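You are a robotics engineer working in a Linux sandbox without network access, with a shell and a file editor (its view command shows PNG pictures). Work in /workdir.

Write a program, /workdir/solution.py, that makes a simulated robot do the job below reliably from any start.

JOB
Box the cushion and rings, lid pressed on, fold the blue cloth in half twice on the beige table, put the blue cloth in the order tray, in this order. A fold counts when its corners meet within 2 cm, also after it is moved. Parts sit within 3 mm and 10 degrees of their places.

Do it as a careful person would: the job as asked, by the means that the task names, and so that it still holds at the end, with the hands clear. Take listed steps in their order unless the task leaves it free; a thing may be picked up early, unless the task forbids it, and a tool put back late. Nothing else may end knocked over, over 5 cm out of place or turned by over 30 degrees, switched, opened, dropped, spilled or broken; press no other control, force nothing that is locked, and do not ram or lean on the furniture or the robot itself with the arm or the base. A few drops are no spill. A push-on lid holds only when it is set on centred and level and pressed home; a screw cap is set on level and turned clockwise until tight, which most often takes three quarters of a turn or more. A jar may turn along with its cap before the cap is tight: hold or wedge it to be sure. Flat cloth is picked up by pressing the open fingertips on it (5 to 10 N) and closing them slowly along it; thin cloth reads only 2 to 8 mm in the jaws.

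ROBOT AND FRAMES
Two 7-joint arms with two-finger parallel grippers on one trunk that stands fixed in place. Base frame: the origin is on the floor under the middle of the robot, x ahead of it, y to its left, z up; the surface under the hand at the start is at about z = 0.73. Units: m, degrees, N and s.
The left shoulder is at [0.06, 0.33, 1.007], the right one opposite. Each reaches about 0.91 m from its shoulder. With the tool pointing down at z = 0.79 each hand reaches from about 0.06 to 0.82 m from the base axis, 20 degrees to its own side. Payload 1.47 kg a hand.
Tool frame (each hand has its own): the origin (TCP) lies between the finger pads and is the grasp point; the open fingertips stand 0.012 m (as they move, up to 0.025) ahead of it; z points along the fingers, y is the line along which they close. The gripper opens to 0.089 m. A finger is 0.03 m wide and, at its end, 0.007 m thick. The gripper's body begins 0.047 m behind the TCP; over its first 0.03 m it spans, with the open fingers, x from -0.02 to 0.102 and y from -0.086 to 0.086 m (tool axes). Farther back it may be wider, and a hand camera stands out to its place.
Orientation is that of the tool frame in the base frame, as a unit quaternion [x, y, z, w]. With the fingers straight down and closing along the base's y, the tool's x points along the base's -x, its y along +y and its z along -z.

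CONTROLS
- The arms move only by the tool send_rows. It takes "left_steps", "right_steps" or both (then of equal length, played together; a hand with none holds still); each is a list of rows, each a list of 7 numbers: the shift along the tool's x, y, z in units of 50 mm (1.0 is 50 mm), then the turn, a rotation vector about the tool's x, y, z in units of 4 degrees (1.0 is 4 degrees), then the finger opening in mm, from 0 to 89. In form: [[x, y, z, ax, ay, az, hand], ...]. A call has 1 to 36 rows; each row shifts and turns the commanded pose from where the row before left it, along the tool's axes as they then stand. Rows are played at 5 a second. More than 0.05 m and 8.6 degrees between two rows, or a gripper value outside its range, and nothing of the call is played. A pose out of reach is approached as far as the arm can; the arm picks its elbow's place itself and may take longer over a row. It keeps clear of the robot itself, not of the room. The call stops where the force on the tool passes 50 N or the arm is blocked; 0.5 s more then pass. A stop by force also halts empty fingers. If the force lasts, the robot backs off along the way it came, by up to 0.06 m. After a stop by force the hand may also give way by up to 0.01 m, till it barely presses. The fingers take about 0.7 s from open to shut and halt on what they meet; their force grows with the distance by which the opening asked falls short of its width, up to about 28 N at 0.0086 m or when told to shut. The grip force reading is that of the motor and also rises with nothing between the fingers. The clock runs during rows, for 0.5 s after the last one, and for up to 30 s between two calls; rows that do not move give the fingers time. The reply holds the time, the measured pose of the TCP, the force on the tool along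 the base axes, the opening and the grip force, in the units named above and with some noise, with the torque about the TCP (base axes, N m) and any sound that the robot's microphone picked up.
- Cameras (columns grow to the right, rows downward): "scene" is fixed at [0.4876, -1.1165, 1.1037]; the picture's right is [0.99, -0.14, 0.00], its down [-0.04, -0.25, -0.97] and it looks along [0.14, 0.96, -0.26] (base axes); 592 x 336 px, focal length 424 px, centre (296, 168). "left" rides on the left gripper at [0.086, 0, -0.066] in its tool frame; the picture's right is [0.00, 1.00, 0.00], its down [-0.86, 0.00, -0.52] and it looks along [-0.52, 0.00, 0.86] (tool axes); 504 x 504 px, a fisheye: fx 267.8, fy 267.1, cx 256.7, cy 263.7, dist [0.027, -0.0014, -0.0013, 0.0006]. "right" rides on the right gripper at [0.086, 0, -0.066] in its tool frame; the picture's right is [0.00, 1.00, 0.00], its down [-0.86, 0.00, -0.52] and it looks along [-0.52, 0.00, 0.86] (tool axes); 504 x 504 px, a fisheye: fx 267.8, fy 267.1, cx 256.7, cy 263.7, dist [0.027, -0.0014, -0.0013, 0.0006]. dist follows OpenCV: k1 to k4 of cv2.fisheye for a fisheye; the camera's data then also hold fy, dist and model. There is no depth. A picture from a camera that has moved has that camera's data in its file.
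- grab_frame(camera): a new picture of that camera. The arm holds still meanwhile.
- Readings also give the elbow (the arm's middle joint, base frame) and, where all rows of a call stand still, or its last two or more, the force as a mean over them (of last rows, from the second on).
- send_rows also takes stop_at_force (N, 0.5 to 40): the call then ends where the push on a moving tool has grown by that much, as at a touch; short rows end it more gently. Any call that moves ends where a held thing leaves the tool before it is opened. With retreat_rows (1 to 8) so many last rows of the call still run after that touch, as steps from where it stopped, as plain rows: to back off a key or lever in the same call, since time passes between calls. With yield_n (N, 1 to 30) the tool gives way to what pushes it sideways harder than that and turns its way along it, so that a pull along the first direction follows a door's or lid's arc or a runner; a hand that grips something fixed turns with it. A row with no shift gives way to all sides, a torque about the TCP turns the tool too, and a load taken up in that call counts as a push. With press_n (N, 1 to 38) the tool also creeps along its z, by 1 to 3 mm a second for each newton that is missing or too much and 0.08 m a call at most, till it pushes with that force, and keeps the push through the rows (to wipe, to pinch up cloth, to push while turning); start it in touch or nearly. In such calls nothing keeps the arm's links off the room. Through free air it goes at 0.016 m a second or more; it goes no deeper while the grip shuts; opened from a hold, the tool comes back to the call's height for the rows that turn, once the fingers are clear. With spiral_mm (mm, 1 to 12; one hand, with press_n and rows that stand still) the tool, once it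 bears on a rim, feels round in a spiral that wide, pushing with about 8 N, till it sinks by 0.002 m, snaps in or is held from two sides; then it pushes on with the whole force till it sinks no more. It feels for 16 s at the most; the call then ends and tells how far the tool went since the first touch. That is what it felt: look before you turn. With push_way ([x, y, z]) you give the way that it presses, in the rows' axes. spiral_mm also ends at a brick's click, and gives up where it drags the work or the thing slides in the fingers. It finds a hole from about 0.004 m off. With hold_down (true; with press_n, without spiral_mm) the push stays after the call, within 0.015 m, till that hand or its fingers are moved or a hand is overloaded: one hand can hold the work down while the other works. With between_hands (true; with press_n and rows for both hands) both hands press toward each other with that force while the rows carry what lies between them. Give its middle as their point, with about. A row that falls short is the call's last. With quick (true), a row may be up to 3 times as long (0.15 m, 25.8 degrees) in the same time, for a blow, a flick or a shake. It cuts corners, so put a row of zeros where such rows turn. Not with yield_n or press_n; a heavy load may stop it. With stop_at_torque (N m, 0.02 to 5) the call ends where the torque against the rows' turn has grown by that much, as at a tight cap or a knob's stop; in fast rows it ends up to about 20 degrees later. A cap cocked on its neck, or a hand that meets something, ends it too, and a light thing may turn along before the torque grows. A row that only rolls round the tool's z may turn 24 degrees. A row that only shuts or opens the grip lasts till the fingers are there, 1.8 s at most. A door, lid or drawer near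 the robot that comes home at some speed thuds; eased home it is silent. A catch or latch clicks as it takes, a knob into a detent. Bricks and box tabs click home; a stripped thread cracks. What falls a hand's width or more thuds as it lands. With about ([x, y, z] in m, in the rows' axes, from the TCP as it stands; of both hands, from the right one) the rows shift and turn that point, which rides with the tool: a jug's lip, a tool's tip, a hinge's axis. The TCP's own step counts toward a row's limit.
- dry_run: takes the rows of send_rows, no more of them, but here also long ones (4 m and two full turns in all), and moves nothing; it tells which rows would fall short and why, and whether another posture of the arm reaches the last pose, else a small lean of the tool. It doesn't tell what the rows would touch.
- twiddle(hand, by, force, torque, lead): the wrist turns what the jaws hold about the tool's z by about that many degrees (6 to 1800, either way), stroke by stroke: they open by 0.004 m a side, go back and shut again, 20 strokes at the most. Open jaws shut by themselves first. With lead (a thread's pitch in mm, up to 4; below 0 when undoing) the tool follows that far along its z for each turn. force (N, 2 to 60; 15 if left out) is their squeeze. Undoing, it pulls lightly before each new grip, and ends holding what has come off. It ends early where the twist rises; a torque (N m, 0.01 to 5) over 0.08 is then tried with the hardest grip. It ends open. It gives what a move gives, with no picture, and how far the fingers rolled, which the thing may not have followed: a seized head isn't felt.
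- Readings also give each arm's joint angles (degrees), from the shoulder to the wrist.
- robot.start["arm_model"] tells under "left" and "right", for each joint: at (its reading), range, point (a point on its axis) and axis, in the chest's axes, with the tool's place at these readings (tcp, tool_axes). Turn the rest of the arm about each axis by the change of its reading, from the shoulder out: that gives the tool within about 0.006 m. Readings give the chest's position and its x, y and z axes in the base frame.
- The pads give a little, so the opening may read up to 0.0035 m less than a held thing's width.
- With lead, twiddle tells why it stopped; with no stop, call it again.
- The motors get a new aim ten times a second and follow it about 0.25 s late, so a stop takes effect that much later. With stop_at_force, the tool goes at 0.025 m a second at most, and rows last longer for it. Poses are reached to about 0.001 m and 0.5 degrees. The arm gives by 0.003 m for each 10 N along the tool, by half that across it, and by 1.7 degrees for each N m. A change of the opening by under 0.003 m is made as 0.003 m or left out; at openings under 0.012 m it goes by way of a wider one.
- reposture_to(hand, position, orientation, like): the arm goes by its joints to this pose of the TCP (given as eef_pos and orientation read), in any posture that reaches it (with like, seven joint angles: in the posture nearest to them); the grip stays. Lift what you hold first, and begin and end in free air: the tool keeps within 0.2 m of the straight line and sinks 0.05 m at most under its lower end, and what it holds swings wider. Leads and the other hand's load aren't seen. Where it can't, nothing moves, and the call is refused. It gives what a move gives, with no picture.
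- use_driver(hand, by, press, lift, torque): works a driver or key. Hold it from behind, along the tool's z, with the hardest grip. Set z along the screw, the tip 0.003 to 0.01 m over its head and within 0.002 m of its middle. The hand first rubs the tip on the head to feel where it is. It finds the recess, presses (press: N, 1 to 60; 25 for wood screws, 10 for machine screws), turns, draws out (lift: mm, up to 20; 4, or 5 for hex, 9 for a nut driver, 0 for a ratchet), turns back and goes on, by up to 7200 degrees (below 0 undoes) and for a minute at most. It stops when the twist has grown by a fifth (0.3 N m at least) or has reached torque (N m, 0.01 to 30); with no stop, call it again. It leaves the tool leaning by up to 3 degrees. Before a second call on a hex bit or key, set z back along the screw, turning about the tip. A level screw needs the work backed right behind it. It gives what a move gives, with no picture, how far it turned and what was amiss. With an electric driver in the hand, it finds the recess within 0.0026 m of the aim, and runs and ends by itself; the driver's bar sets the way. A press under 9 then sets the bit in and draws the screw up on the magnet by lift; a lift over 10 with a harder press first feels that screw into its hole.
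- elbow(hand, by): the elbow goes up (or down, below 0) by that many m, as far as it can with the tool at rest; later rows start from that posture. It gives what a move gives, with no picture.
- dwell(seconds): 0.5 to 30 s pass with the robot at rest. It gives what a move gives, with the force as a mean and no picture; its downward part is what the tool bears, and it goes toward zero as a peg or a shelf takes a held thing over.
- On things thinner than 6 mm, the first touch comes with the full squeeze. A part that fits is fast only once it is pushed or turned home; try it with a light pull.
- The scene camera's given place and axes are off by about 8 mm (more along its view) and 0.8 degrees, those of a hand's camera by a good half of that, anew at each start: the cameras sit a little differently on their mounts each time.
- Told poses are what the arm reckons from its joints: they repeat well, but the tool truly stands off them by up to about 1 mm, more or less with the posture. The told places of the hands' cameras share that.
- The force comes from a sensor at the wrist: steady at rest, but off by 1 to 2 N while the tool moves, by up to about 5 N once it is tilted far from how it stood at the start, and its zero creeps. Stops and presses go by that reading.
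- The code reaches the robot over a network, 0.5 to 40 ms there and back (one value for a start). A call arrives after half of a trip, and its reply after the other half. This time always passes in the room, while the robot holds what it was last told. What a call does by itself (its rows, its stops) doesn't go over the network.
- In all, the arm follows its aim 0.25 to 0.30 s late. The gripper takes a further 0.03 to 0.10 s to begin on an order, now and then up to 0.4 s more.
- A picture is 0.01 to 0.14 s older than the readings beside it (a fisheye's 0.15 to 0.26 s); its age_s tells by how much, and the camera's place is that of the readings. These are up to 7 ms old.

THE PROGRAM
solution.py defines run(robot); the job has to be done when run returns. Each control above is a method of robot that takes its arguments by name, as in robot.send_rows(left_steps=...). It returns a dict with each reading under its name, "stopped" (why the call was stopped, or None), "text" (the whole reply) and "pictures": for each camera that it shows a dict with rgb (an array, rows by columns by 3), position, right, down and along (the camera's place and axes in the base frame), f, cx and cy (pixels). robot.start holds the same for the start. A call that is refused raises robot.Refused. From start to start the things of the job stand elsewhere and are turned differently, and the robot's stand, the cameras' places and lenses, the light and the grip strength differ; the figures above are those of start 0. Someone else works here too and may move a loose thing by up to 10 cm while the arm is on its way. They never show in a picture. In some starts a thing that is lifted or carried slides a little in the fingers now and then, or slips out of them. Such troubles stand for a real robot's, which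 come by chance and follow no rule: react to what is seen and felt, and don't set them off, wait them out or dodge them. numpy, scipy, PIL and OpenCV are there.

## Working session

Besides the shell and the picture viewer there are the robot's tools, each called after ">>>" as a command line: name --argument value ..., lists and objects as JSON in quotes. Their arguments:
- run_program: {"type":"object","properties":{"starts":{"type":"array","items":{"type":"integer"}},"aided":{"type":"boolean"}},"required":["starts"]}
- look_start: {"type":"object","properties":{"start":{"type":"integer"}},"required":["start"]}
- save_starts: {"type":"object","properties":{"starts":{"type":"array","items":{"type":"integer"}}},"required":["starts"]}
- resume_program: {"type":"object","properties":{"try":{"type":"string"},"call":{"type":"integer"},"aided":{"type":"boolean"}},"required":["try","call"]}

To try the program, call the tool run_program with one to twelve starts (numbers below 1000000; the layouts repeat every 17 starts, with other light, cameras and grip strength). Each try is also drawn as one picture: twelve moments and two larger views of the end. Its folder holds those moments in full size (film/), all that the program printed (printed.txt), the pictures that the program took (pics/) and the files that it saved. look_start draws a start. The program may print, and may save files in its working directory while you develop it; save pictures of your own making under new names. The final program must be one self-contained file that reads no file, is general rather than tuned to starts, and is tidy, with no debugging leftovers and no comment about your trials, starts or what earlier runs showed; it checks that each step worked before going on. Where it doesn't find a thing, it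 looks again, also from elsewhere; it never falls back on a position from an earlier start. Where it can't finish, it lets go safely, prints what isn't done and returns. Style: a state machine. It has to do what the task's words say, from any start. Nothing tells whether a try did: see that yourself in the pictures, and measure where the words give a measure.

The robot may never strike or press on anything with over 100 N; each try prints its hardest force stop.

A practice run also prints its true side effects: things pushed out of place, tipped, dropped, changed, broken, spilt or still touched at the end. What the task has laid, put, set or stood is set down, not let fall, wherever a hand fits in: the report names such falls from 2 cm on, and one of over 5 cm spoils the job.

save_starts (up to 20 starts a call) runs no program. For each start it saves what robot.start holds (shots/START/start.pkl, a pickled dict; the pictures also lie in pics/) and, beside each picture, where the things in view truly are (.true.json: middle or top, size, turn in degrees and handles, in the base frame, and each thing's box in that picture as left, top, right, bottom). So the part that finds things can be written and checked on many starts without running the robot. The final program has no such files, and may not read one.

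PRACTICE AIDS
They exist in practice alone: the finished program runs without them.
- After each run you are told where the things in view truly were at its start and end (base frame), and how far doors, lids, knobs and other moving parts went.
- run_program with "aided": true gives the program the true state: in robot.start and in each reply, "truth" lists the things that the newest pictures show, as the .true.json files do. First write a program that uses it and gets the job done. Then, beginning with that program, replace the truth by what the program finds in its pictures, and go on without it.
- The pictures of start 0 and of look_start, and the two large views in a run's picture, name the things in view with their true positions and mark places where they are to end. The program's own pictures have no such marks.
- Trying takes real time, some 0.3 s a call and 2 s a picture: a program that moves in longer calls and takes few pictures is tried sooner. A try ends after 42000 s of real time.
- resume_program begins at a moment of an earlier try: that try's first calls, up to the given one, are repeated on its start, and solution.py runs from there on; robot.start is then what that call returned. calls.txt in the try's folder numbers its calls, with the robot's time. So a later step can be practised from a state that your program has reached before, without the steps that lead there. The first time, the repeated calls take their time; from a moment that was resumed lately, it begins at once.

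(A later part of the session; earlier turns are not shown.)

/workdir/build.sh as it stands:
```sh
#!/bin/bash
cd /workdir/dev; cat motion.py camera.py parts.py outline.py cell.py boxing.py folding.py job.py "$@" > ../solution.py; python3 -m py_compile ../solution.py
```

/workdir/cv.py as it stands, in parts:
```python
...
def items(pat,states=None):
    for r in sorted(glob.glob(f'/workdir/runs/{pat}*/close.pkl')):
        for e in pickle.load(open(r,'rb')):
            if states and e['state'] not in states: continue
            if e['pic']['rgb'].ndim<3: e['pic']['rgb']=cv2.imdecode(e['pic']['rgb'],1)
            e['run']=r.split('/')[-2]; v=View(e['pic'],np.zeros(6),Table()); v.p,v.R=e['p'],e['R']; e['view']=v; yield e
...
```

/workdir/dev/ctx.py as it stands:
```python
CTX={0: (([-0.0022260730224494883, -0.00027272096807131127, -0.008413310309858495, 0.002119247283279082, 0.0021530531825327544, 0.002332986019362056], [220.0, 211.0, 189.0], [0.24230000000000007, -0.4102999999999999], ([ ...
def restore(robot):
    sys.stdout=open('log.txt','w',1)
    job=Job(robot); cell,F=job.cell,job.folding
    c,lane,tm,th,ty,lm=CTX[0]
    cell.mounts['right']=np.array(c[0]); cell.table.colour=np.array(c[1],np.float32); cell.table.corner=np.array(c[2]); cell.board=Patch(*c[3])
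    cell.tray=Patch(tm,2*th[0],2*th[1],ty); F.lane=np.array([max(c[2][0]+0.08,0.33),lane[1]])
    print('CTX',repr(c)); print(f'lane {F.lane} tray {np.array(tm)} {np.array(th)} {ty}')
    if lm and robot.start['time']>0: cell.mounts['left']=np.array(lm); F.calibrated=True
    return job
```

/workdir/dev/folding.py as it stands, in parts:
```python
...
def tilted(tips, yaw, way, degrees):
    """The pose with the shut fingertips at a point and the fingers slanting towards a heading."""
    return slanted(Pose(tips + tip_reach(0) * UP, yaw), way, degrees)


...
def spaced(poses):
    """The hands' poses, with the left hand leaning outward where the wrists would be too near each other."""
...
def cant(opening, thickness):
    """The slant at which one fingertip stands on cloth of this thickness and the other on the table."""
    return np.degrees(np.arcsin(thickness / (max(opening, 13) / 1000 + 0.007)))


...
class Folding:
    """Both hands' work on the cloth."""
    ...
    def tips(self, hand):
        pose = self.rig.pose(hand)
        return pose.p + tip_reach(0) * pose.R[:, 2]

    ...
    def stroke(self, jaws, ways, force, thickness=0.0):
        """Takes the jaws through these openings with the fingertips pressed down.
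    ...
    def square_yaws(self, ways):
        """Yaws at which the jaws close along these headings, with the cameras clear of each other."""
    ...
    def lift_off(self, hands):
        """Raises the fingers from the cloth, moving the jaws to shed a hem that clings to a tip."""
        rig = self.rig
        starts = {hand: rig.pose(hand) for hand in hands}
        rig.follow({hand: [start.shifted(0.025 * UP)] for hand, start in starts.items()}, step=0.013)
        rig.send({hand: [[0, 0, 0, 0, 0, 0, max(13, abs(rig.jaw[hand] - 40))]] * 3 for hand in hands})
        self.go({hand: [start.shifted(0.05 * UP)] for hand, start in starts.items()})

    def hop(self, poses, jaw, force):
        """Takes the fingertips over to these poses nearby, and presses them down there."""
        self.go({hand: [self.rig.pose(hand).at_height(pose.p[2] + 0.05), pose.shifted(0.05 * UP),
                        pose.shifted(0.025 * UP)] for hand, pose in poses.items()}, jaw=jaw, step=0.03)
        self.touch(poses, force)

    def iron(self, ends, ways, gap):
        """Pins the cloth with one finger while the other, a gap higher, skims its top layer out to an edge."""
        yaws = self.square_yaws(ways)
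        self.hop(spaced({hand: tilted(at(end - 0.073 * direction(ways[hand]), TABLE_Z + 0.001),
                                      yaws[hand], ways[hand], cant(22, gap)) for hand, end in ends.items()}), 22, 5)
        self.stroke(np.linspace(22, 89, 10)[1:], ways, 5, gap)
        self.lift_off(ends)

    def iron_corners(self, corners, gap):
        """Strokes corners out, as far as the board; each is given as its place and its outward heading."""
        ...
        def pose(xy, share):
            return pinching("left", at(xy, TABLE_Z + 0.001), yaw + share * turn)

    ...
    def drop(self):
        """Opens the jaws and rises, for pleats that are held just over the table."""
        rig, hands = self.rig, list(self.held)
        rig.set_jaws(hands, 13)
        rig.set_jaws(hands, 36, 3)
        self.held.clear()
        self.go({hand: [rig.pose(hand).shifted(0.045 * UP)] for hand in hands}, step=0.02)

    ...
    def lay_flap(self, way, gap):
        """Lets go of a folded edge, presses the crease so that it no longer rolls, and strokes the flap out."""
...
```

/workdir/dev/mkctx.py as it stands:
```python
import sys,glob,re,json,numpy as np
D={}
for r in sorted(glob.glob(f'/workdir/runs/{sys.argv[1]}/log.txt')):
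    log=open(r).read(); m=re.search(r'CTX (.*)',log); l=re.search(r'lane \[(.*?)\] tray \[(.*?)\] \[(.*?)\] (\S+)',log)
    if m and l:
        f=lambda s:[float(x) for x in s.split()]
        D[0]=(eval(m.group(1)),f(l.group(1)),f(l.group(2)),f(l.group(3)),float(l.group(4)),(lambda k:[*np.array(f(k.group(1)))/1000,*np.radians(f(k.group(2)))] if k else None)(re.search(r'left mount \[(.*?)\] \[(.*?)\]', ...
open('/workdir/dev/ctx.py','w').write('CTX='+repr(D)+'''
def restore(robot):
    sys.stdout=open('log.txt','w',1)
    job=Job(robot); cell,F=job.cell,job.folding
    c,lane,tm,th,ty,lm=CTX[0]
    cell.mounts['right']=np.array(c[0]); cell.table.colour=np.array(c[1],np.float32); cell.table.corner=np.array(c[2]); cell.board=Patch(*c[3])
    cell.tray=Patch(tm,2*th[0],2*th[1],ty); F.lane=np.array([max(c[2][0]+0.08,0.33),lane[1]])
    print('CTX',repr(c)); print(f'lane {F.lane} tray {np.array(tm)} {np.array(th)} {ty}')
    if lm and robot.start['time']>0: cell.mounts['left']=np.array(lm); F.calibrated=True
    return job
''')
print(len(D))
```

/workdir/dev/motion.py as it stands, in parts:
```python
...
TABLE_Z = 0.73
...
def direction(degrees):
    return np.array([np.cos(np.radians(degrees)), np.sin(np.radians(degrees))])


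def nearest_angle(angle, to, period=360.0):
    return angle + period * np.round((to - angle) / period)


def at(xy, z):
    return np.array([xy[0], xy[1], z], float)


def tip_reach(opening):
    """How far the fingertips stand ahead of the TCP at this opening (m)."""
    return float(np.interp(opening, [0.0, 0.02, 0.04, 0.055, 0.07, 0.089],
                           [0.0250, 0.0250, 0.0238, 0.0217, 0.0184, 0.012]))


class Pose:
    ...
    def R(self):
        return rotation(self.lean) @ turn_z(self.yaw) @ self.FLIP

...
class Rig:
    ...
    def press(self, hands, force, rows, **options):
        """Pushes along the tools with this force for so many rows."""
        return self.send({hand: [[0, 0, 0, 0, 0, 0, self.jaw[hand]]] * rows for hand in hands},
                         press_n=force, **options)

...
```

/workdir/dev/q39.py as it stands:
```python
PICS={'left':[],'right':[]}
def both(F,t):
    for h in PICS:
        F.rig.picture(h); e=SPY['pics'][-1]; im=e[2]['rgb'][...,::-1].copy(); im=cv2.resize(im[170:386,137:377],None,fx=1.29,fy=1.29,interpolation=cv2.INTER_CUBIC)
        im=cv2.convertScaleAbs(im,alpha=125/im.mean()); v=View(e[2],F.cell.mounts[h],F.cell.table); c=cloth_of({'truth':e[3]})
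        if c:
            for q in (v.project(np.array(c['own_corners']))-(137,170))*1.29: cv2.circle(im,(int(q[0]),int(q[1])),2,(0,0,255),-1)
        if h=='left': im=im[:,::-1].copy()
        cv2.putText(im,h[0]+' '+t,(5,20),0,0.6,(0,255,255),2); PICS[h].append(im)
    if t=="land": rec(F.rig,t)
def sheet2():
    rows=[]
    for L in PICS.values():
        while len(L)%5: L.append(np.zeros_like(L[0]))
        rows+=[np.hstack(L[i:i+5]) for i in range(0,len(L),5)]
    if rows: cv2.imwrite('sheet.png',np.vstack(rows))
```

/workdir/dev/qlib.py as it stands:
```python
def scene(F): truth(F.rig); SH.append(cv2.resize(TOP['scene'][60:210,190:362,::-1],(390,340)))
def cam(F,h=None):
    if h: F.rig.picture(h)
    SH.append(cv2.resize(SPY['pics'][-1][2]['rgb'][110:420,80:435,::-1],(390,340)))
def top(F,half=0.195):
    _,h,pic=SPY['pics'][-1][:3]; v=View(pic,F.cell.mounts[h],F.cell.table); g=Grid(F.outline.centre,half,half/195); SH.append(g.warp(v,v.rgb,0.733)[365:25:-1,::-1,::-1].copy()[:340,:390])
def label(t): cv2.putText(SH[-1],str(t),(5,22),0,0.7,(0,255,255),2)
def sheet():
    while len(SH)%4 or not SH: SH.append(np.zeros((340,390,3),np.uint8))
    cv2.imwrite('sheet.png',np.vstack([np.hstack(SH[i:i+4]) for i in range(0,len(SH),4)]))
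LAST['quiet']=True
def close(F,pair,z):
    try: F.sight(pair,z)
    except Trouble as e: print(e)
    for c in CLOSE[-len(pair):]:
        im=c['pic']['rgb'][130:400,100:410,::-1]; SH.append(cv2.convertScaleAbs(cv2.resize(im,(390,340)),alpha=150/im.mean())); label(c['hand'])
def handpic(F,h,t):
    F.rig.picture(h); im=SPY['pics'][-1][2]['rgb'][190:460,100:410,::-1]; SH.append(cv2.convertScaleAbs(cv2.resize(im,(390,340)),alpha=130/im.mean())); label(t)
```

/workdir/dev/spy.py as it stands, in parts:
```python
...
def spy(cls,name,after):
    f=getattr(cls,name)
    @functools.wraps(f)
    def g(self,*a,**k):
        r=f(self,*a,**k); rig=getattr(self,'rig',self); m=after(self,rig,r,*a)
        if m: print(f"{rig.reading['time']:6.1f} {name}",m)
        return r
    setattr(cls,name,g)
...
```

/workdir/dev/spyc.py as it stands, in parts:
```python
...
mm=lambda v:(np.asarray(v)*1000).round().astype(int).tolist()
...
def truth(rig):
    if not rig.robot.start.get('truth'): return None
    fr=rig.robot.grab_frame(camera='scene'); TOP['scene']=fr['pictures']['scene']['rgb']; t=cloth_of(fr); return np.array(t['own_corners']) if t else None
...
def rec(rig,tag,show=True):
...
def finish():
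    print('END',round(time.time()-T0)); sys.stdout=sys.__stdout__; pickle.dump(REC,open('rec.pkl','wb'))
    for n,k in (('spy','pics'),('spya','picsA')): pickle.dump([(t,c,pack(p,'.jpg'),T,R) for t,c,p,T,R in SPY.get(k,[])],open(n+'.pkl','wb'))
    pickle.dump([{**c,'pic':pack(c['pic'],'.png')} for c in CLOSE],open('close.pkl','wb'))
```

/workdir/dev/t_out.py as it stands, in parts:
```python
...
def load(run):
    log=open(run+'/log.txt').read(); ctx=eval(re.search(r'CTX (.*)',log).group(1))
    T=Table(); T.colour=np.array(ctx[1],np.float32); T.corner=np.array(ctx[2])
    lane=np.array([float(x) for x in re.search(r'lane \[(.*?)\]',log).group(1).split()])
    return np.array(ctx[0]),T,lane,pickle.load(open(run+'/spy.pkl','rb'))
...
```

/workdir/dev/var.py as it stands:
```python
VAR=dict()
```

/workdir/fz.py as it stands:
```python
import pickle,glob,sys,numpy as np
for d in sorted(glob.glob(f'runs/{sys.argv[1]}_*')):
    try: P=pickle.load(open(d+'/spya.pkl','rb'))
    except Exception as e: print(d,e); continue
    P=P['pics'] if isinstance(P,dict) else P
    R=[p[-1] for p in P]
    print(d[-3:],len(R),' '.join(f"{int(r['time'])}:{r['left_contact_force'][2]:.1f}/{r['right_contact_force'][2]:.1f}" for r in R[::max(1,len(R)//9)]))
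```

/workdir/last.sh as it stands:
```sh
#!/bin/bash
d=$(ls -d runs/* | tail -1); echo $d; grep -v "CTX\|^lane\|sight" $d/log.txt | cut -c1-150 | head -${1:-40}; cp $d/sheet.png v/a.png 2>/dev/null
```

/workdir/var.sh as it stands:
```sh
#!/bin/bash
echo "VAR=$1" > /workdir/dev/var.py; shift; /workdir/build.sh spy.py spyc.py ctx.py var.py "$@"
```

```bash
cd /workdir; sed -i 's/spya.pkl/spy.pkl/' fz.py; python3 fz.py 139; grep -h "lane " runs/139_*/log.txt | cut -c1-120; python3 - <<'E'
import pickle
P=pickle.load(open('/workdir/runs/139_start145/spy.pkl','rb'))
print({k:v for k,v in P[40][-1].items() if k.startswith('left') or not k.startswith(('right','chest'))})
E
```

```text
142 81 209:0.0/0.3 393:-0.3/0.7 475:-0.6/1.0 593:-0.7/0.6 814:-0.9/0.5 837:-0.8/0.6 957:-0.7/0.7 1318:-0.6/0.9 1455:-0.6/0.9
143 53 207:0.1/-0.3 377:0.4/-0.1 475:0.1/0.1 497:0.5/-0.2 558:0.2/0.0 764:0.2/-0.3 783:0.2/-0.1 911:-0.5/0.3 1088:-0.4/0.0 1107:-0.4/0.2 1214:-0.8/0.3
144 35 227:0.0/0.3 303:0.0/0.3 445:-0.2/0.1 580:-0.3/0.0 724:-0.3/-0.2 883:-0.1/-0.2 892:-0.2/-0.3 899:-0.4/-0.4 916:-0.3/-0.4 918:-0.1/-0.3 1056:-0.2/-0.8 1172:-0.4/-0.9
145 59 205:0.0/0.1 395:0.1/0.5 540:0.0/0.7 563:-0.3/0.5 698:-0.3/0.4 806:-0.5/0.5 898:-0.5/0.9 924:-0.7/0.2 1113:-0.1/0.4 1275:-0.6/-0.2
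146 58 207:-0.2/0.2 386:-0.1/0.2 398:-0.1/0.0 476:-0.2/-0.5 539:-0.1/0.0 674:-0.3/-0.3 940:-0.2/-0.1 1204:-0.3/0.0 1222:-0.1/-0.1 1346:0.0/-0.5
147 52 203:0.1/-0.3 374:0.3/-0.1 387:0.5/0.0 408:0.7/0.0 547:0.1/0.0 658:0.0/0.0 721:0.4/-0.1 784:0.5/0.1 861:0.7/0.1 956:0.6/0.4 1222:0.4/0.1
148 39 210:-0.1/0.2 313:0.1/0.5 472:0.4/0.2 628:0.5/0.6 774:0.5/0.4 921:0.5/0.6 1061:0.4/0.2 1210:0.8/0.3 1347:1.1/0.2 1484:0.9/0.1
149 36 213:0.1/-0.3 335:0.9/-0.5 527:-0.1/-0.1 577:0.0/-0.5 583:-0.1/-0.3 602:0.1/-0.7 689:0.0/-0.7 721:0.4/-0.6 793:-0.2/-0.9
150 35 292:0.2/-0.2 369:0.3/0.1 509:0.4/-0.7 623:0.3/-0.5 631:0.3/-0.3 635:0.6/-0.4 652:0.5/-0.7 712:0.8/-1.0 756:0.2/-0.8 780:0.4/-0.8 839:0.4/-0.6 919:0.3/-0.4
151 63 229:-0.1/0.2 446:-0.2/0.4 473:-0.1/0.4 567:-0.1/-0.1 653:0.2/-0.1 825:-0.1/0.3 847:0.2/0.1 1171:0.2/-0.1 1240:-0.1/0.2
152 51 294:-0.1/-0.1 431:-0.6/0.0 444:-0.3/-0.1 463:-0.2/-0.3 558:-0.2/-0.1 585:0.3/-1.2 683:-0.2/0.0 896:-0.3/-0.3 1142:-0.2/-1.0 1290:0.0/-0.7 1308:0.1/-1.1
153 41 200:-0.1/0.2 316:0.1/0.1 522:-0.2/0.0 569:0.0/0.0 575:-0.2/0.2 594:0.3/-0.1 684:0.0/0.2 717:0.0/0.0 793:-0.2/-0.1 984:0.5/-0.2 1190:0.0/-0.1
 209.4 find_lane lane [0.33  0.068] tray [0.447 0.423] [0.12 0.12] 58.8 true [0.442, 0.418, 0.734] 58.0
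 207.7 find_lane lane [0.33  0.131] tray [0.436 0.498] [0.119 0.119] 74.8 true [0.441, 0.492, 0.734] 75.0
 227.6 find_lane lane [0.375 0.114] tray [0.53  0.449] [0.118 0.118] 67.4 true [0.529, 0.445, 0.734] 67.0
 205.2 find_lane lane [0.33  0.057] tray [0.369 0.393] [0.12  0.119] 87.0 true [0.37, 0.396, 0.734] 87.0
 207.8 find_lane lane [0.33  0.146] tray [0.383 0.487] [0.119 0.119] 86.2 true [0.383, 0.49, 0.734] 86.0
 203.0 find_lane lane [0.33  0.069] tray [0.422 0.383] [0.119 0.118] 82.1 true [0.433, 0.381, 0.734] 82.0
 210.4 find_lane lane [ 0.33  -0.083] tray [0.424 0.26 ] [0.123 0.121] 64.4 true [0.418, 0.262, 0.734] 64.0
 213.2 find_lane lane [0.33  0.164] tray [0.409 0.526] [0.116 0.115] 68.5 true [0.414, 0.532, 0.734] 68.0
 292.3 find_lane lane [0.33  0.114] tray [0.436 0.446] [0.116 0.116] 79.2 true [0.432, 0.451, 0.734] 80.0
 229.6 find_lane lane [0.33  0.152] tray [0.434 0.502] [0.12  0.118] 0.6 true [0.435, 0.5, 0.734] 0.0
 294.7 find_lane lane [0.33  0.165] tray [0.445 0.508] [0.123 0.121] 4.1 true [0.443, 0.501, 0.734] 4.0
 200.0 find_lane lane [0.33  0.018] tray [0.431 0.355] [0.118 0.118] 77.2 true [0.431, 0.35, 0.734] 77.0
{'stopped': None, 'time': 922.6, 'left_eef_pos': [0.4327, 0.0682, 0.8469], 'left_orientation': [0.691, 0.706, -0.046, 0.15], 'left_contact_force': [-0.8, -0.5, -0.6], 'left_mean force': [-0.81, -0.66, -0.5], 'left_moment': [0.05, -0.1, 0.03], 'left_grip_width': 0.0075, 'left_grasp_force': 24.5, 'left_joint angles': [57.8, 0.8, -23.5, 143.6, 24.2, 21.2, 104.1], 'left_elbow': [0.1059, 0.2971, 1.299], "left joints allow a turn about the tool's z of": [280.0, -70.0]}
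```

```bash
cd /workdir; python3 dev/mkctx.py 139_start147 | cut -c1-200; awk '$2>405 && $2<416' runs/139_start147/calls.txt; grep -n "^ 4[0-5]" runs/139_start147/log.txt | cut -c1-170; grep -n "def truth" -A6 dev/spyc.py; grep -n "def restore" -A22 dev/spyc.py | cut -c1-220; grep -n "    def rows" -A22 dev/motion.py
```

```text
1
236 408.0 s send_rows
237 408.0 s grab_frame
238 408.0 s grab_frame
239 410.0 s send_rows
240 410.1 s grab_frame
241 410.1 s grab_frame
242 411.5 s send_rows
243 411.5 s grab_frame
86: 402.4 pinch l 10.1mm 27N r 2.4mm 27N
87: 408.0 sight left 2,-5
88: 408.0 sight right 0,3
89: 410.0 sight left 2,-5
90: 410.0 sight right 0,3
91: 420.1   first_ dropped  29,4,4 59,3,7 slid 2,2 1,-1
92: 438.6   first_ ironed   17,4,8 25,1,14 slid 0,5 -3,-1
93: 450.4   first_ ironed   9,4,11 8,2,12 slid -13,6 -6,-3
5:def truth(rig):
6-    if not rig.robot.start.get('truth'): return None
7-    fr=rig.robot.grab_frame(camera='scene'); TOP['scene']=fr['pictures']['scene']['rgb']; t=cloth_of(fr); return np.array(t['own_corners']) if t else None
8-def tpx(q): return (int((q[1]-TOP['c'][1])*1000+260),int((q[0]-TOP['c'][0])*1000+240))
9-def tsave(): cv2.imwrite(f"top{TOP['n']:02d}.png",TOP['im'])
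10-def _obs(s,rig,o,*a):
11-    _,cam,pic=SPY['pics'][-1][:3]
172:    def rows(self, hand, poses, jaw=None):
173-        jaw = self.jaw[hand] if jaw is None else jaw
174-        rows, last = [], self.pose(hand)
175-        for pose in poses:
176-            R = last.R
177-            rows.append([*(R.T @ (pose.p - last.p) / 0.05),
178-                         *(np.degrees(rotvec(R.T @ pose.R)) / 4), jaw])
179-            last = pose
180-        return rows
181-
182-    def follow(self, paths, jaw=None, step=0.045, turn=8.0, rest=0, **options):
183-        """Plays a list of poses for each hand; False if it was stopped or fell short."""
184-        poses = self.sample(paths, step, turn)
185-        for hand in poses:
186-            poses[hand] += poses[hand][-1:] * rest
187-        for first in range(0, len(next(iter(poses.values()))), 36):
188-            rows = {hand: self.rows(hand, poses[hand][first:first + 36], jaw) for hand in poses}
189-            if not self.send(rows, **options):
190-                return False
191-        return True
192-
193-    def move(self, hand, *poses, **options):
194-        return self.follow({hand: list(poses)}, **options)
```

```bash
cd /workdir; cat > dev/q44.py <<'E'
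def watch(F):
    rig=F.rig; S={'C':truth(rig)}; C=S['C']; o=np.argsort(C[:,1]); o=[*sorted(o[:2],key=lambda i:C[i,0]),*sorted(o[2:],key=lambda i:C[i,0])]
    def show(tag):
        C=truth(rig); d=(C-S['C'])[o]; S['C']=C; r=rig.reading; s=''
        for h in ('right','left'):
            p=rig.pose(h); R=p.R; w=r[h+'_grip_width']; P=np.array(r[h+'_eef_pos']); from scipy.spatial.transform import Rotation as Ro; Rm=Ro.from_quat(r[h+'_orientation']).as_matrix()
            z=[(P+Rm@(0,k*(w/2+0.0035),tip_reach(w)))[2]-TABLE_Z for k in (1,-1)]
            s+=f" | w{w*1000:.0f} F{r[h+'_contact_force'][2]:.1f} M{(R.T@r[h+'_moment'])[0]:.2f} z{z[0]*1000:.1f},{z[1]*1000:.1f}"
        print(f'{tag:6}',*[n+','.join(map(str,mm(x[:2]))) for n,x in zip(('Rb','t','Lb','t'),d)],s if tag in('touch','stroke') else '=> '+' '.join(','.join(map(str,mm(C[o[k+1]]-C[o[k]]))) for k in (0,2)))
    for n in ('touch','stroke','lift_off','drop'):
        def wrap(f,n): return lambda *a,**k:(f(*a,**k),show(n[:6]),both(F,n[:6]) if n in VAR.get('pics',('stroke','drop','lift_off')) else 0)
        setattr(F,n,wrap(getattr(F,n),n))
    return show,o
def run(robot):
    job=restore(robot); F=job.folding; rig=F.rig
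    try:
        F.held={'left':0,'right':0}; rig.jaw.update(left=0,right=0); show,o=watch(F); C=truth(rig); both(F,'held')
        way=nearest_angle(rig.pose('right').yaw+90,180,180); print(way)
        F.lay_flap(way,0.004)
        F.iron_corners({'left':(C[o[2],:2],135),'right':(C[o[0],:2],225)},0.003)
    except Trouble as e: print('TROUBLE',e)
    finally: sheet2(); finish()
E
./var.sh "dict(pics=('stroke','drop'))" qlib.py q44.py; grep -n "def restore" -A16 dev/ctx.py | cut -c1-200
```

```text
2:def restore(robot):
3-    sys.stdout=open('log.txt','w',1)
4-    job=Job(robot); cell,F=job.cell,job.folding
5-    c,lane,tm,th,ty,lm=CTX[0]
6-    cell.mounts['right']=np.array(c[0]); cell.table.colour=np.array(c[1],np.float32); cell.table.corner=np.array(c[2]); cell.board=Patch(*c[3])
7-    cell.tray=Patch(tm,2*th[0],2*th[1],ty); F.lane=np.array([max(c[2][0]+0.08,0.33),lane[1]])
8-    print('CTX',repr(c)); print(f'lane {F.lane} tray {np.array(tm)} {np.array(th)} {ty}')
9-    if lm and robot.start['time']>0: cell.mounts['left']=np.array(lm); F.calibrated=True
10-    return job
```

>>> resume_program --try "139_start147" --call 242 --aided true

```text
start 147: the program crashed; ended at 412 s after 2 calls; force stops 0; side effects: care cloth is still touched; picture: runs/142_start147/film.png
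truly, at the start (base frame, m): ring box middle [0.493, 0.01, 0.738], turned 90.0 degrees; ring cushion middle [0.314, -0.353, 0.748], turned -90.0 degrees; copper ring middle [0.429, -0.248, 0.75], turned -112.0 degrees; copper ring middle [0.591, -0.12, 0.741], turned 145.0 degrees; copper ring middle [0.471, -0.173, 0.75], turned 156.0 degrees; ring box lid middle [0.306, -0.172, 0.752], turned 80.0 degrees; blue cloth middle [0.404, 0.126, 0.746], its own corners [[0.448, 0.034, 0.731], [0.415, 0.13, 0.731], [0.313, 0.252, 0.731], [0.457, 0.09, 0.731]], 27% lying open; beige table top [0.646, 0.102, 0.73], turned 90.0 degrees; order tray top [0.433, 0.381, 0.734], turned -98.0 degrees; grey work board middle [0.419, -0.211, 0.737], turned -87.0 degrees; order tray middle [0.433, 0.381, 0.744], turned -98.0 degrees
truly, at the end (base frame, m): ring box middle [0.63, -0.28, 0.738], turned 0.0 degrees; ring cushion middle [0.631, -0.279, 0.746], turned 0.0 degrees; copper ring middle [0.63, -0.279, 0.758], turned 179.0 degrees; copper ring middle [0.657, -0.28, 0.758], turned 179.0 degrees; copper ring middle [0.603, -0.279, 0.758], turned -180.0 degrees; ring box lid middle [0.63, -0.28, 0.762], turned 0.0 degrees; blue cloth middle [0.408, 0.07, 0.735], its own corners [[0.327, 0.222, 0.737], [0.332, -0.086, 0.731], [0.374, -0.069, 0.769], [0.38, 0.22, 0.748]], 49% lying open; beige table top [0.646, 0.102, 0.73], turned 90.0 degrees; order tray top [0.433, 0.381, 0.734], turned -98.0 degrees; grey work board middle [0.42, -0.216, 0.737], turned -87.0 degrees; order tray middle [0.433, 0.381, 0.744], turned -98.0 degrees; black work board middle [0.686, -0.194, 0.516], turned -90.0 degrees
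Traceback (most recent call last):
  File "solution.py", line 2405, in run
    F.held={'left':0,'right':0}; rig.jaw.update(left=0,right=0); show,o=watch(F); C=truth(rig); both(F,'held')
                                                                                                ^^^^
NameError: name 'both' is not defined

During handling of the above exception, another exception occurred:

Traceback (most recent call last):
  File "solution.py", line 2410, in run
    finally: sheet2(); finish()
             ^^^^^^
NameError: name 'sheet2' is not defined. Did you mean: 'sheet'?
```

```bash
cd /workdir; ./last.sh
```

```text
runs/142_start147
```

View /workdir/v/a.png

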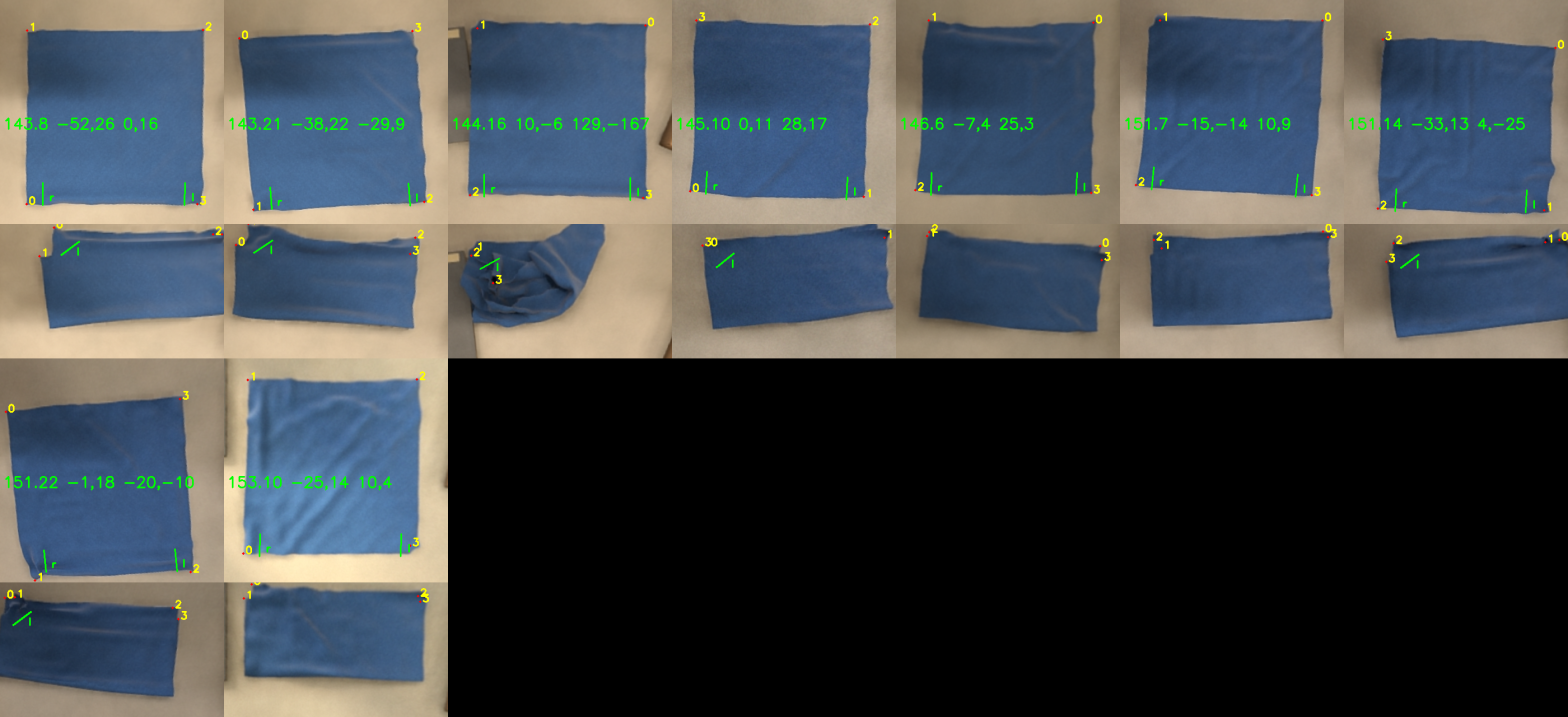

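```bash
cd /workdir; ./var.sh "dict(pics=('stroke','drop'))" qlib.py q39.py q44.py; python3 -m pyflakes solution.py 2>/dev/null | grep -i undefined | head; grep -c "def both" solution.py
```

```text
1
```

>>> resume_program --try "139_start147" --call 242 --aided true

```text
start 147: the program ran to its end; ended at 467 s after 57 calls; force stops 0; side effects: none; picture: runs/143_start147/film.png
truly, at the start (base frame, m): ring box middle [0.493, 0.01, 0.738], turned 90.0 degrees; ring cushion middle [0.314, -0.353, 0.748], turned -90.0 degrees; copper ring middle [0.429, -0.248, 0.75], turned -112.0 degrees; copper ring middle [0.591, -0.12, 0.741], turned 145.0 degrees; copper ring middle [0.471, -0.173, 0.75], turned 156.0 degrees; ring box lid middle [0.306, -0.172, 0.752], turned 80.0 degrees; blue cloth middle [0.404, 0.126, 0.746], its own corners [[0.448, 0.034, 0.731], [0.415, 0.13, 0.731], [0.313, 0.252, 0.731], [0.457, 0.09, 0.731]], 27% lying open; beige table top [0.646, 0.102, 0.73], turned 90.0 degrees; order tray top [0.433, 0.381, 0.734], turned -98.0 degrees; grey work board middle [0.419, -0.211, 0.737], turned -87.0 degrees; order tray middle [0.433, 0.381, 0.744], turned -98.0 degrees
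truly, at the end (base frame, m): ring box middle [0.63, -0.28, 0.738], turned 0.0 degrees; ring box lid middle [0.63, -0.28, 0.762], turned 0.0 degrees; blue cloth middle [0.388, 0.071, 0.733], its own corners [[0.309, 0.225, 0.734], [0.317, -0.09, 0.731], [0.324, -0.087, 0.741], [0.317, 0.228, 0.745]], 50% lying open; beige table top [0.646, 0.102, 0.73], turned 90.0 degrees; order tray top [0.433, 0.381, 0.734], turned -98.0 degrees; grey work board middle [0.42, -0.217, 0.737], turned -87.0 degrees; order tray middle [0.433, 0.381, 0.744], turned -98.0 degrees
```

```bash
cd /workdir; ./last.sh
```

```text
runs/143_start147
179.18499554163367
drop   Rb0,0 t-13,-13 Lb0,0 t6,5 => 29,4,4 59,3,7
touch  Rb0,0 t-1,0 Lb0,0 t1,0  | w13 F7.2 M-0.16 z2.1,2.3 | w13 F7.4 M0.12 z2.4,2.4
touch  Rb-3,0 t-5,0 Lb-3,0 t-2,0  | w22 F5.3 M0.05 z6.4,2.4 | w22 F4.8 M-0.09 z2.6,6.5
stroke Rb-2,0 t-3,1 Lb0,2 t-25,-1  | w89 F1.8 M0.02 z6.2,2.3 | w89 F2.5 M-0.12 z2.5,5.9
lift_o Rb-1,0 t-8,-1 Lb0,0 t-12,1 => 18,4,8 24,1,14
touch  Rb0,0 t0,0 Lb0,0 t1,0  | w22 F4.4 M0.05 z6.1,2.2 | w22 F4.4 M-0.02 z2.6,6.5
stroke Rb-2,-1 t-11,0 Lb-13,1 t-34,2  | w89 F4.6 M0.15 z5.2,2.2 | w89 F2.5 M-0.11 z2.5,6.0
lift_o Rb-2,-1 t-2,-1 Lb-2,0 t4,0 => 9,5,11 10,2,12
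touch  Rb0,0 t0,-1 Lb1,0 t1,0  | w22 F5.3 M0.06 z5.3,2.4 | w22 F5.1 M-0.08 z2.2,5.1
stroke Rb-5,-3 t-8,-3 Lb-1,0 t-6,1  | w89 F3.2 M-0.03 z6.1,2.9 | w89 F2.6 M-0.13 z2.3,5.2
lift_o Rb0,1 t1,0 Lb0,0 t3,0 => 7,3,10 8,3,11
END 200
```

View /workdir/v/a.png

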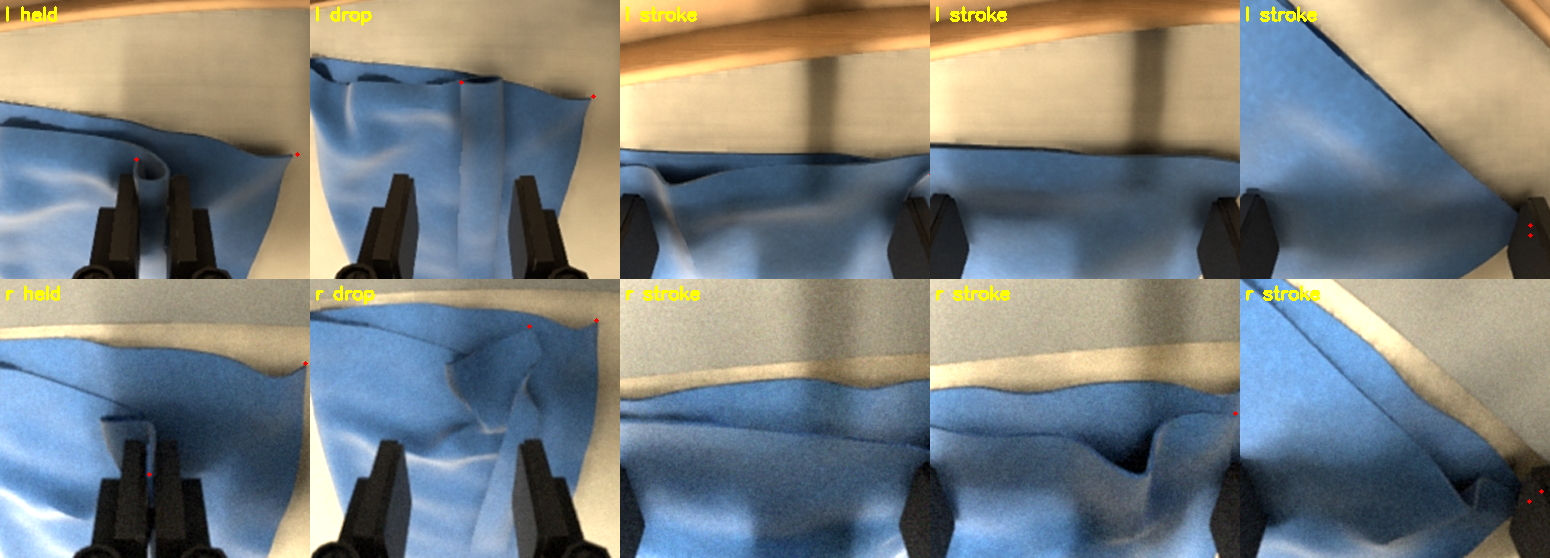

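```bash
cd /workdir; sed -n '/    def take_edge/,/^$/p;/    def tip_flap/,/^$/p' runs/099_start7*/solution.py | head -24; grep -h "FLAP =\|PINNED =\|SKIM =\|INSET =\|self.fold(" $(ls -d runs/099_* | head -1)/solution.py $(ls -d runs/105_* | head -1)/solution.py $(ls -d runs/121_* | head -1)/solution.py $(ls -d runs/129_* | head -1)/solution.py
```

```text
    def take_edge(self, points, way, layers, flap=FLAP):
        """Pins the cloth a flap's width inside these points of an edge, and pushes the flap up against the pin."""
        opening, yaws = flap + 0.01, self.square_yaws(dict.fromkeys(points, way))
        self.pinch({hand: xy + (flap - opening / 2) * direction(way) for hand, xy in points.items()},
                   yaws, 1000 * opening, 12, way, layers * self.PRESSED_LAYER)

    def take_edge(self, points, way, layers, flap=FLAP):
        """Pins the cloth a flap's width inside these points of an edge, and pushes the flap up against the pin."""
        opening, yaws = flap + 0.01, self.square_yaws(dict.fromkeys(points, way))
        self.pinch({hand: xy + (flap - opening / 2) * direction(way) for hand, xy in points.items()},
                   yaws, 1000 * opening, 12, way, layers * self.PRESSED_LAYER)

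    def take_edge(self, points, way, layers, flap=FLAP):
        """Pins the cloth a flap's width inside these points of an edge, and pushes the flap up against the pin."""
        opening, yaws = flap + 0.01, self.square_yaws(dict.fromkeys(points, way))
        self.pinch({hand: xy + (flap - opening / 2) * direction(way) for hand, xy in points.items()},
                   yaws, 1000 * opening, 12, way, layers * self.PRESSED_LAYER)

    def take_edge(self, points, way, layers, flap=FLAP):
        """Pins the cloth a flap's width inside these points of an edge, and pushes the flap up against the pin."""
        opening, yaws = flap + 0.01, self.square_yaws(dict.fromkeys(points, way))
        self.pinch({hand: xy + (flap - opening / 2) * direction(way) for hand, xy in points.items()},
                   yaws, 1000 * opening, 12, way, layers * self.PRESSED_LAYER)

    FLAP = 0.03
    INSET = 0.028
        self.fold(starts, {"left": quad.corners[3], "right": quad.corners[0]}, 1, (0, 0.003))
        self.fold({"left": quad.corners[2], "right": start}, {"left": quad.corners[3], "right": end}, 2, (0, 0.006))
    FLAP = {1: 0.03, 2: 0.04, 4: 0.06}
    INSET = 0.028
        self.fold(starts, {"left": quad.corners[3], "right": quad.corners[0]}, 1,
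        self.fold({"left": quad.corners[2], "right": start}, {"left": quad.corners[3], "right": end}, 2,
    FLAP = {1: 0.03, 2: 0.04, 4: 0.05}
    INSET = 0.028
        ends = self.fold(starts, {"left": quad.corners[3], "right": quad.corners[0]}, 1, (-0.004, 0.004))
        ends = self.fold({"left": quad.corners[2], "right": start}, {"left": quad.corners[3], "right": end},
    PINNED = 0.038
    FLAP = 0.046
    SKIM = 0.005
    INSET = 0.028
        ends = self.fold(starts, {"left": quad.corners[3], "right": quad.corners[0]}, 1, (-0.001, 0.0))
        ends = self.fold({"left": quad.corners[2], "right": start}, {"left": quad.corners[3], "right": end},
```

```bash
cd /workdir; cat ld.py; python3 ld.py 139 | cut -c1-130 | head -8
```

```text
import pickle,glob,sys,numpy as np
mm=lambda v:','.join(str(int(round(x*1000))) for x in v)
for st in ('first_fold','second_fold'):
  print(st)
  for d in sorted(glob.glob(f'runs/{sys.argv[1]}_*')):
    R=[r for r in pickle.load(open(d+'/rec.pkl','rb')) if r['state']==st]; CL=pickle.load(open(d+'/close.pkl','rb'))
    for i,r in enumerate(R):
        if r['tag']!='landed': continue
        p=R[i-1]; b=R[i-2]; dr=R[i+1]; e=[x for x in R[i:i+9] if x['tag']=='ironed' and x['t']<r['t']+70][-1]
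        P=r['pairs']; items=list(zip(('right','left'),P)) if st=='first_fold' else [('right',P[1]),('right',P[2])]
        o=[]
        for h,(a,t) in items:
            s=[c for c in CL if c['hand']==h and r['t']-14<c['t']<r['t']]; sg=' '.join('-' if c['r'] is None else mm(c['r']-r['C'][a,:2]) for c in s)
            o.append(f"grip {mm((b['C'][t]-p['tips'][h]+p['C'][a]-b['C'][a])[:2])} z{mm([b['C'][t,2]-.731])} sg[{sg}] tip {mm((r['tips'][h]-r['C'][a])[:2])} bz{mm([r['C'][a,2]-.731])} c {mm(r['C'][t]-r['tips'][h])} end {mm(e['C'][t]-e['C'][a])}")
        print(d[-3:],' | '.join(o))
first_fold
142 grip 44,-22 z0 sg[4,-3 2,-2] tip 45,38 bz0 c 6,-24,-1 end 3,5,4 | grip 38,32 z0 sg[1,-1 2,-1] tip 52,-15 bz0 c -2,24,1 end 7,8
142 grip 44,-26 z6 sg[-1,2 0,3 0,4] tip 48,38 bz11 c 10,-23,16 end -15,4,3 | grip 42,29 z1 sg[-7,3 -12,6 -16,6] tip 31,-17 bz0 c 9
142 grip 37,-25 z0 sg[1,0 0,3] tip 46,40 bz1 c -2,-24,16 end 5,5,16 | grip 46,29 z5 sg[-15,3 -13,3] tip 36,-16 bz20 c -4,27,14 end
143 grip 47,-23 z4 sg[-3,1 -2,3] tip 45,38 bz3 c -3,-28,15 end -52,26,3 | grip 56,29 z10 sg[11,1 8,4] tip 55,-18 bz5 c -1,23,13 en
143 grip 40,-34 z2 sg[-1,-1 -1,1] tip 51,27 bz3 c -9,-23,24 end -14,20,2 | grip 49,19 z0 sg[8,0 5,3] tip 46,-27 bz4 c 2,17,11 end 
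143 grip 51,-30 z8 sg[12,-2 6,-2 4,-3] tip 48,36 bz8 c 3,-27,13 end -38,22,-3 | grip 41,28 z6 sg[2,9 3,9 3,6] tip 52,-11 bz2 c -5,
144 grip 47,-22 z6 sg[-14,-11 -12,-11] tip 35,24 bz0 c -2,-25,11 end -20,20,2 | grip 50,28 z8 sg[-1,2 -2,3] tip 46,-19 bz7 c -3,21
```

```bash
cd /workdir; cat > fs.py <<'E'
import pickle,glob,sys,numpy as np
for n in sys.argv[1:]:
  for st in ('first_fold',):
    E=[];E0=[]
    for d in sorted(glob.glob(f'runs/{n}_*')):
        try: R=[r for r in pickle.load(open(d+'/rec.pkl','rb')) if r['state']==st]
        except Exception: continue
        idx=[i for i,r in enumerate(R) if r['tag']=='before']+[len(R)]
        for a,b in zip(idx,idx[1:]):
            S=R[a:b]; I=[r for r in S if r['tag']=='ironed']
            if not I: continue
            r=I[-1]; e=np.array([r['C'][t]-r['C'][k] for k,t in r['pairs']])*1000
            if abs(e).max()<100: E.append(e); r=I[-2] if len(I)>1 else I[-1]; E0.append(np.array([r['C'][t]-r['C'][k] for k,t in r['pairs']])*1000)
    for nm,E in (('pre ',E0),('last',E)):
        E=np.array(E); m=np.median(E,0); D=np.linalg.norm((E-m)[...,:2],axis=2)
        print(n,nm,len(E),'med',m.round().astype(int).tolist(),'mad',(1.48*np.median(abs(E-m),0))[:,:2].round().astype(int).tolist(),'both<10: %.2f <14: %.2f'%((D.max(1)<10).mean(),(D.max(1)<14).mean()))
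E
python3 fs.py 097 099 105 121 129 132 137 139
```

```text
097 pre  11 med [[1, 2, 9], [13, 0, 3]] mad [[4, 6], [6, 4]] both<10: 0.55 <14: 0.82
097 last 11 med [[0, 3, 7], [13, 0, 3]] mad [[6, 4], [7, 3]] both<10: 0.45 <14: 0.82
099 pre  18 med [[2, 6, 5], [3, 1, 8]] mad [[7, 7], [10, 7]] both<10: 0.33 <14: 0.56
099 last 18 med [[3, 6, 4], [4, 1, 7]] mad [[6, 5], [10, 7]] both<10: 0.33 <14: 0.50
105 pre  18 med [[5, 2, 8], [4, -2, 15]] mad [[10, 5], [5, 4]] both<10: 0.56 <14: 0.78
105 last 18 med [[6, 1, 7], [4, 0, 10]] mad [[9, 4], [7, 6]] both<10: 0.50 <14: 0.61
121 pre  15 med [[-9, 6, 4], [0, 3, 6]] mad [[10, 3], [4, 3]] both<10: 0.60 <14: 0.60
121 last 15 med [[-12, 8, 2], [-2, 4, 6]] mad [[13, 6], [6, 6]] both<10: 0.27 <14: 0.53
129 pre  28 med [[4, 2, 4], [2, -3, 6]] mad [[12, 6], [8, 6]] both<10: 0.29 <14: 0.50
129 last 28 med [[5, 1, 5], [-2, -3, 7]] mad [[10, 7], [8, 7]] both<10: 0.32 <14: 0.39
132 pre  28 med [[-3, 9, 9], [7, 5, 4]] mad [[6, 6], [7, 7]] both<10: 0.43 <14: 0.57
132 last 28 med [[-4, 7, 7], [6, 6, 6]] mad [[8, 7], [9, 5]] both<10: 0.36 <14: 0.43
137 pre  13 med [[2, 2, 4], [1, -3, 8]] mad [[7, 4], [12, 6]] both<10: 0.46 <14: 0.54
137 last 13 med [[1, 2, 4], [1, -2, 5]] mad [[10, 6], [12, 9]] both<10: 0.23 <14: 0.54
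139 pre  21 med [[-1, 8, 5], [8, 5, 11]] mad [[12, 6], [10, 4]] both<10: 0.33 <14: 0.48
139 last 21 med [[-9, 13, 3], [8, 8, 11]] mad [[13, 10], [7, 7]] both<10: 0.19 <14: 0.33
```

```bash
cd /workdir; cat > dev/q45.py <<'E'
def iron2(self, ends, ways, gap):
    yaws = self.square_yaws(ways); a,b,n,f=VAR['a'],VAR['b'],VAR['n'],VAR['f']
    self.hop(spaced({hand: tilted(at(end - ((b-a/2)/1000-0.005) * direction(ways[hand]), TABLE_Z + 0.001),
                                  yaws[hand], ways[hand], cant(a, gap)) for hand, end in ends.items()}), a, f)
    self.stroke(np.linspace(a, b, n+1)[1:], ways, f, gap)
    self.lift_off(ends)
def run(robot):
    Folding.iron=iron2
    job=restore(robot); F=job.folding; rig=F.rig
    try:
        F.held={'left':0,'right':0}; rig.jaw.update(left=0,right=0); show,o=watch(F); C=truth(rig)
        way=nearest_angle(rig.pose('right').yaw+90,180,180); ahead, ways = direction(way), dict.fromkeys(F.held, way)
        ends={hand: F.tips(hand)[:2] + F.FLAP * ahead for hand in ways}; yaws=F.square_yaws(ways)
        F.drop()
        for short in VAR['shorts']: F.iron({hand: xy - short * ahead for hand, xy in ends.items()}, ways, VAR['gap']); both(F,'ironed')
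        if VAR.get('sink'):
          for w in (62,70,78):
            F.hop({h:tilted(at(ends[h]-0.07*ahead,TABLE_Z+0.001),yaws[h],way,cant(w,0.008)) for h in ways},w,5)
            for f in (9,13): rig.press(ways,f,5); show('touch')
    except Trouble as e: print('TROUBLE',e)
    finally: sheet2(); finish()
E
./var.sh "dict(pics=(),a=13,b=70,n=14,f=11,shorts=(0.045,0.02,0),gap=0.003,sink=1)" qlib.py q39.py q44.py q45.py
```

```text
(no output)
```

>>> resume_program --try "139_start147" --call 242 --aided true

```text
start 147: the program ran to its end; ended at 489 s after 72 calls; force stops 0; side effects: care cloth is still touched; picture: runs/144_start147/film.png
truly, at the start (base frame, m): ring box middle [0.493, 0.01, 0.738], turned 90.0 degrees; ring cushion middle [0.314, -0.353, 0.748], turned -90.0 degrees; copper ring middle [0.429, -0.248, 0.75], turned -112.0 degrees; copper ring middle [0.591, -0.12, 0.741], turned 145.0 degrees; copper ring middle [0.471, -0.173, 0.75], turned 156.0 degrees; ring box lid middle [0.306, -0.172, 0.752], turned 80.0 degrees; blue cloth middle [0.404, 0.126, 0.746], its own corners [[0.448, 0.034, 0.731], [0.415, 0.13, 0.731], [0.313, 0.252, 0.731], [0.457, 0.09, 0.731]], 27% lying open; beige table top [0.646, 0.102, 0.73], turned 90.0 degrees; order tray top [0.433, 0.381, 0.734], turned -98.0 degrees; grey work board middle [0.419, -0.211, 0.737], turned -87.0 degrees; order tray middle [0.433, 0.381, 0.744], turned -98.0 degrees
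truly, at the end (base frame, m): ring box middle [0.63, -0.28, 0.738], turned 0.0 degrees; ring box lid middle [0.63, -0.28, 0.762], turned 0.0 degrees; blue cloth middle [0.354, 0.071, 0.733], its own corners [[0.274, 0.224, 0.734], [0.278, -0.084, 0.731], [0.286, -0.08, 0.741], [0.291, 0.226, 0.745]], 51% lying open; beige table top [0.646, 0.102, 0.73], turned 90.0 degrees; grey work board middle [0.42, -0.216, 0.737], turned -87.0 degrees; order tray middle [0.433, 0.381, 0.744], turned -98.0 degrees; black work board middle [0.686, -0.194, 0.516], turned -90.0 degrees
```

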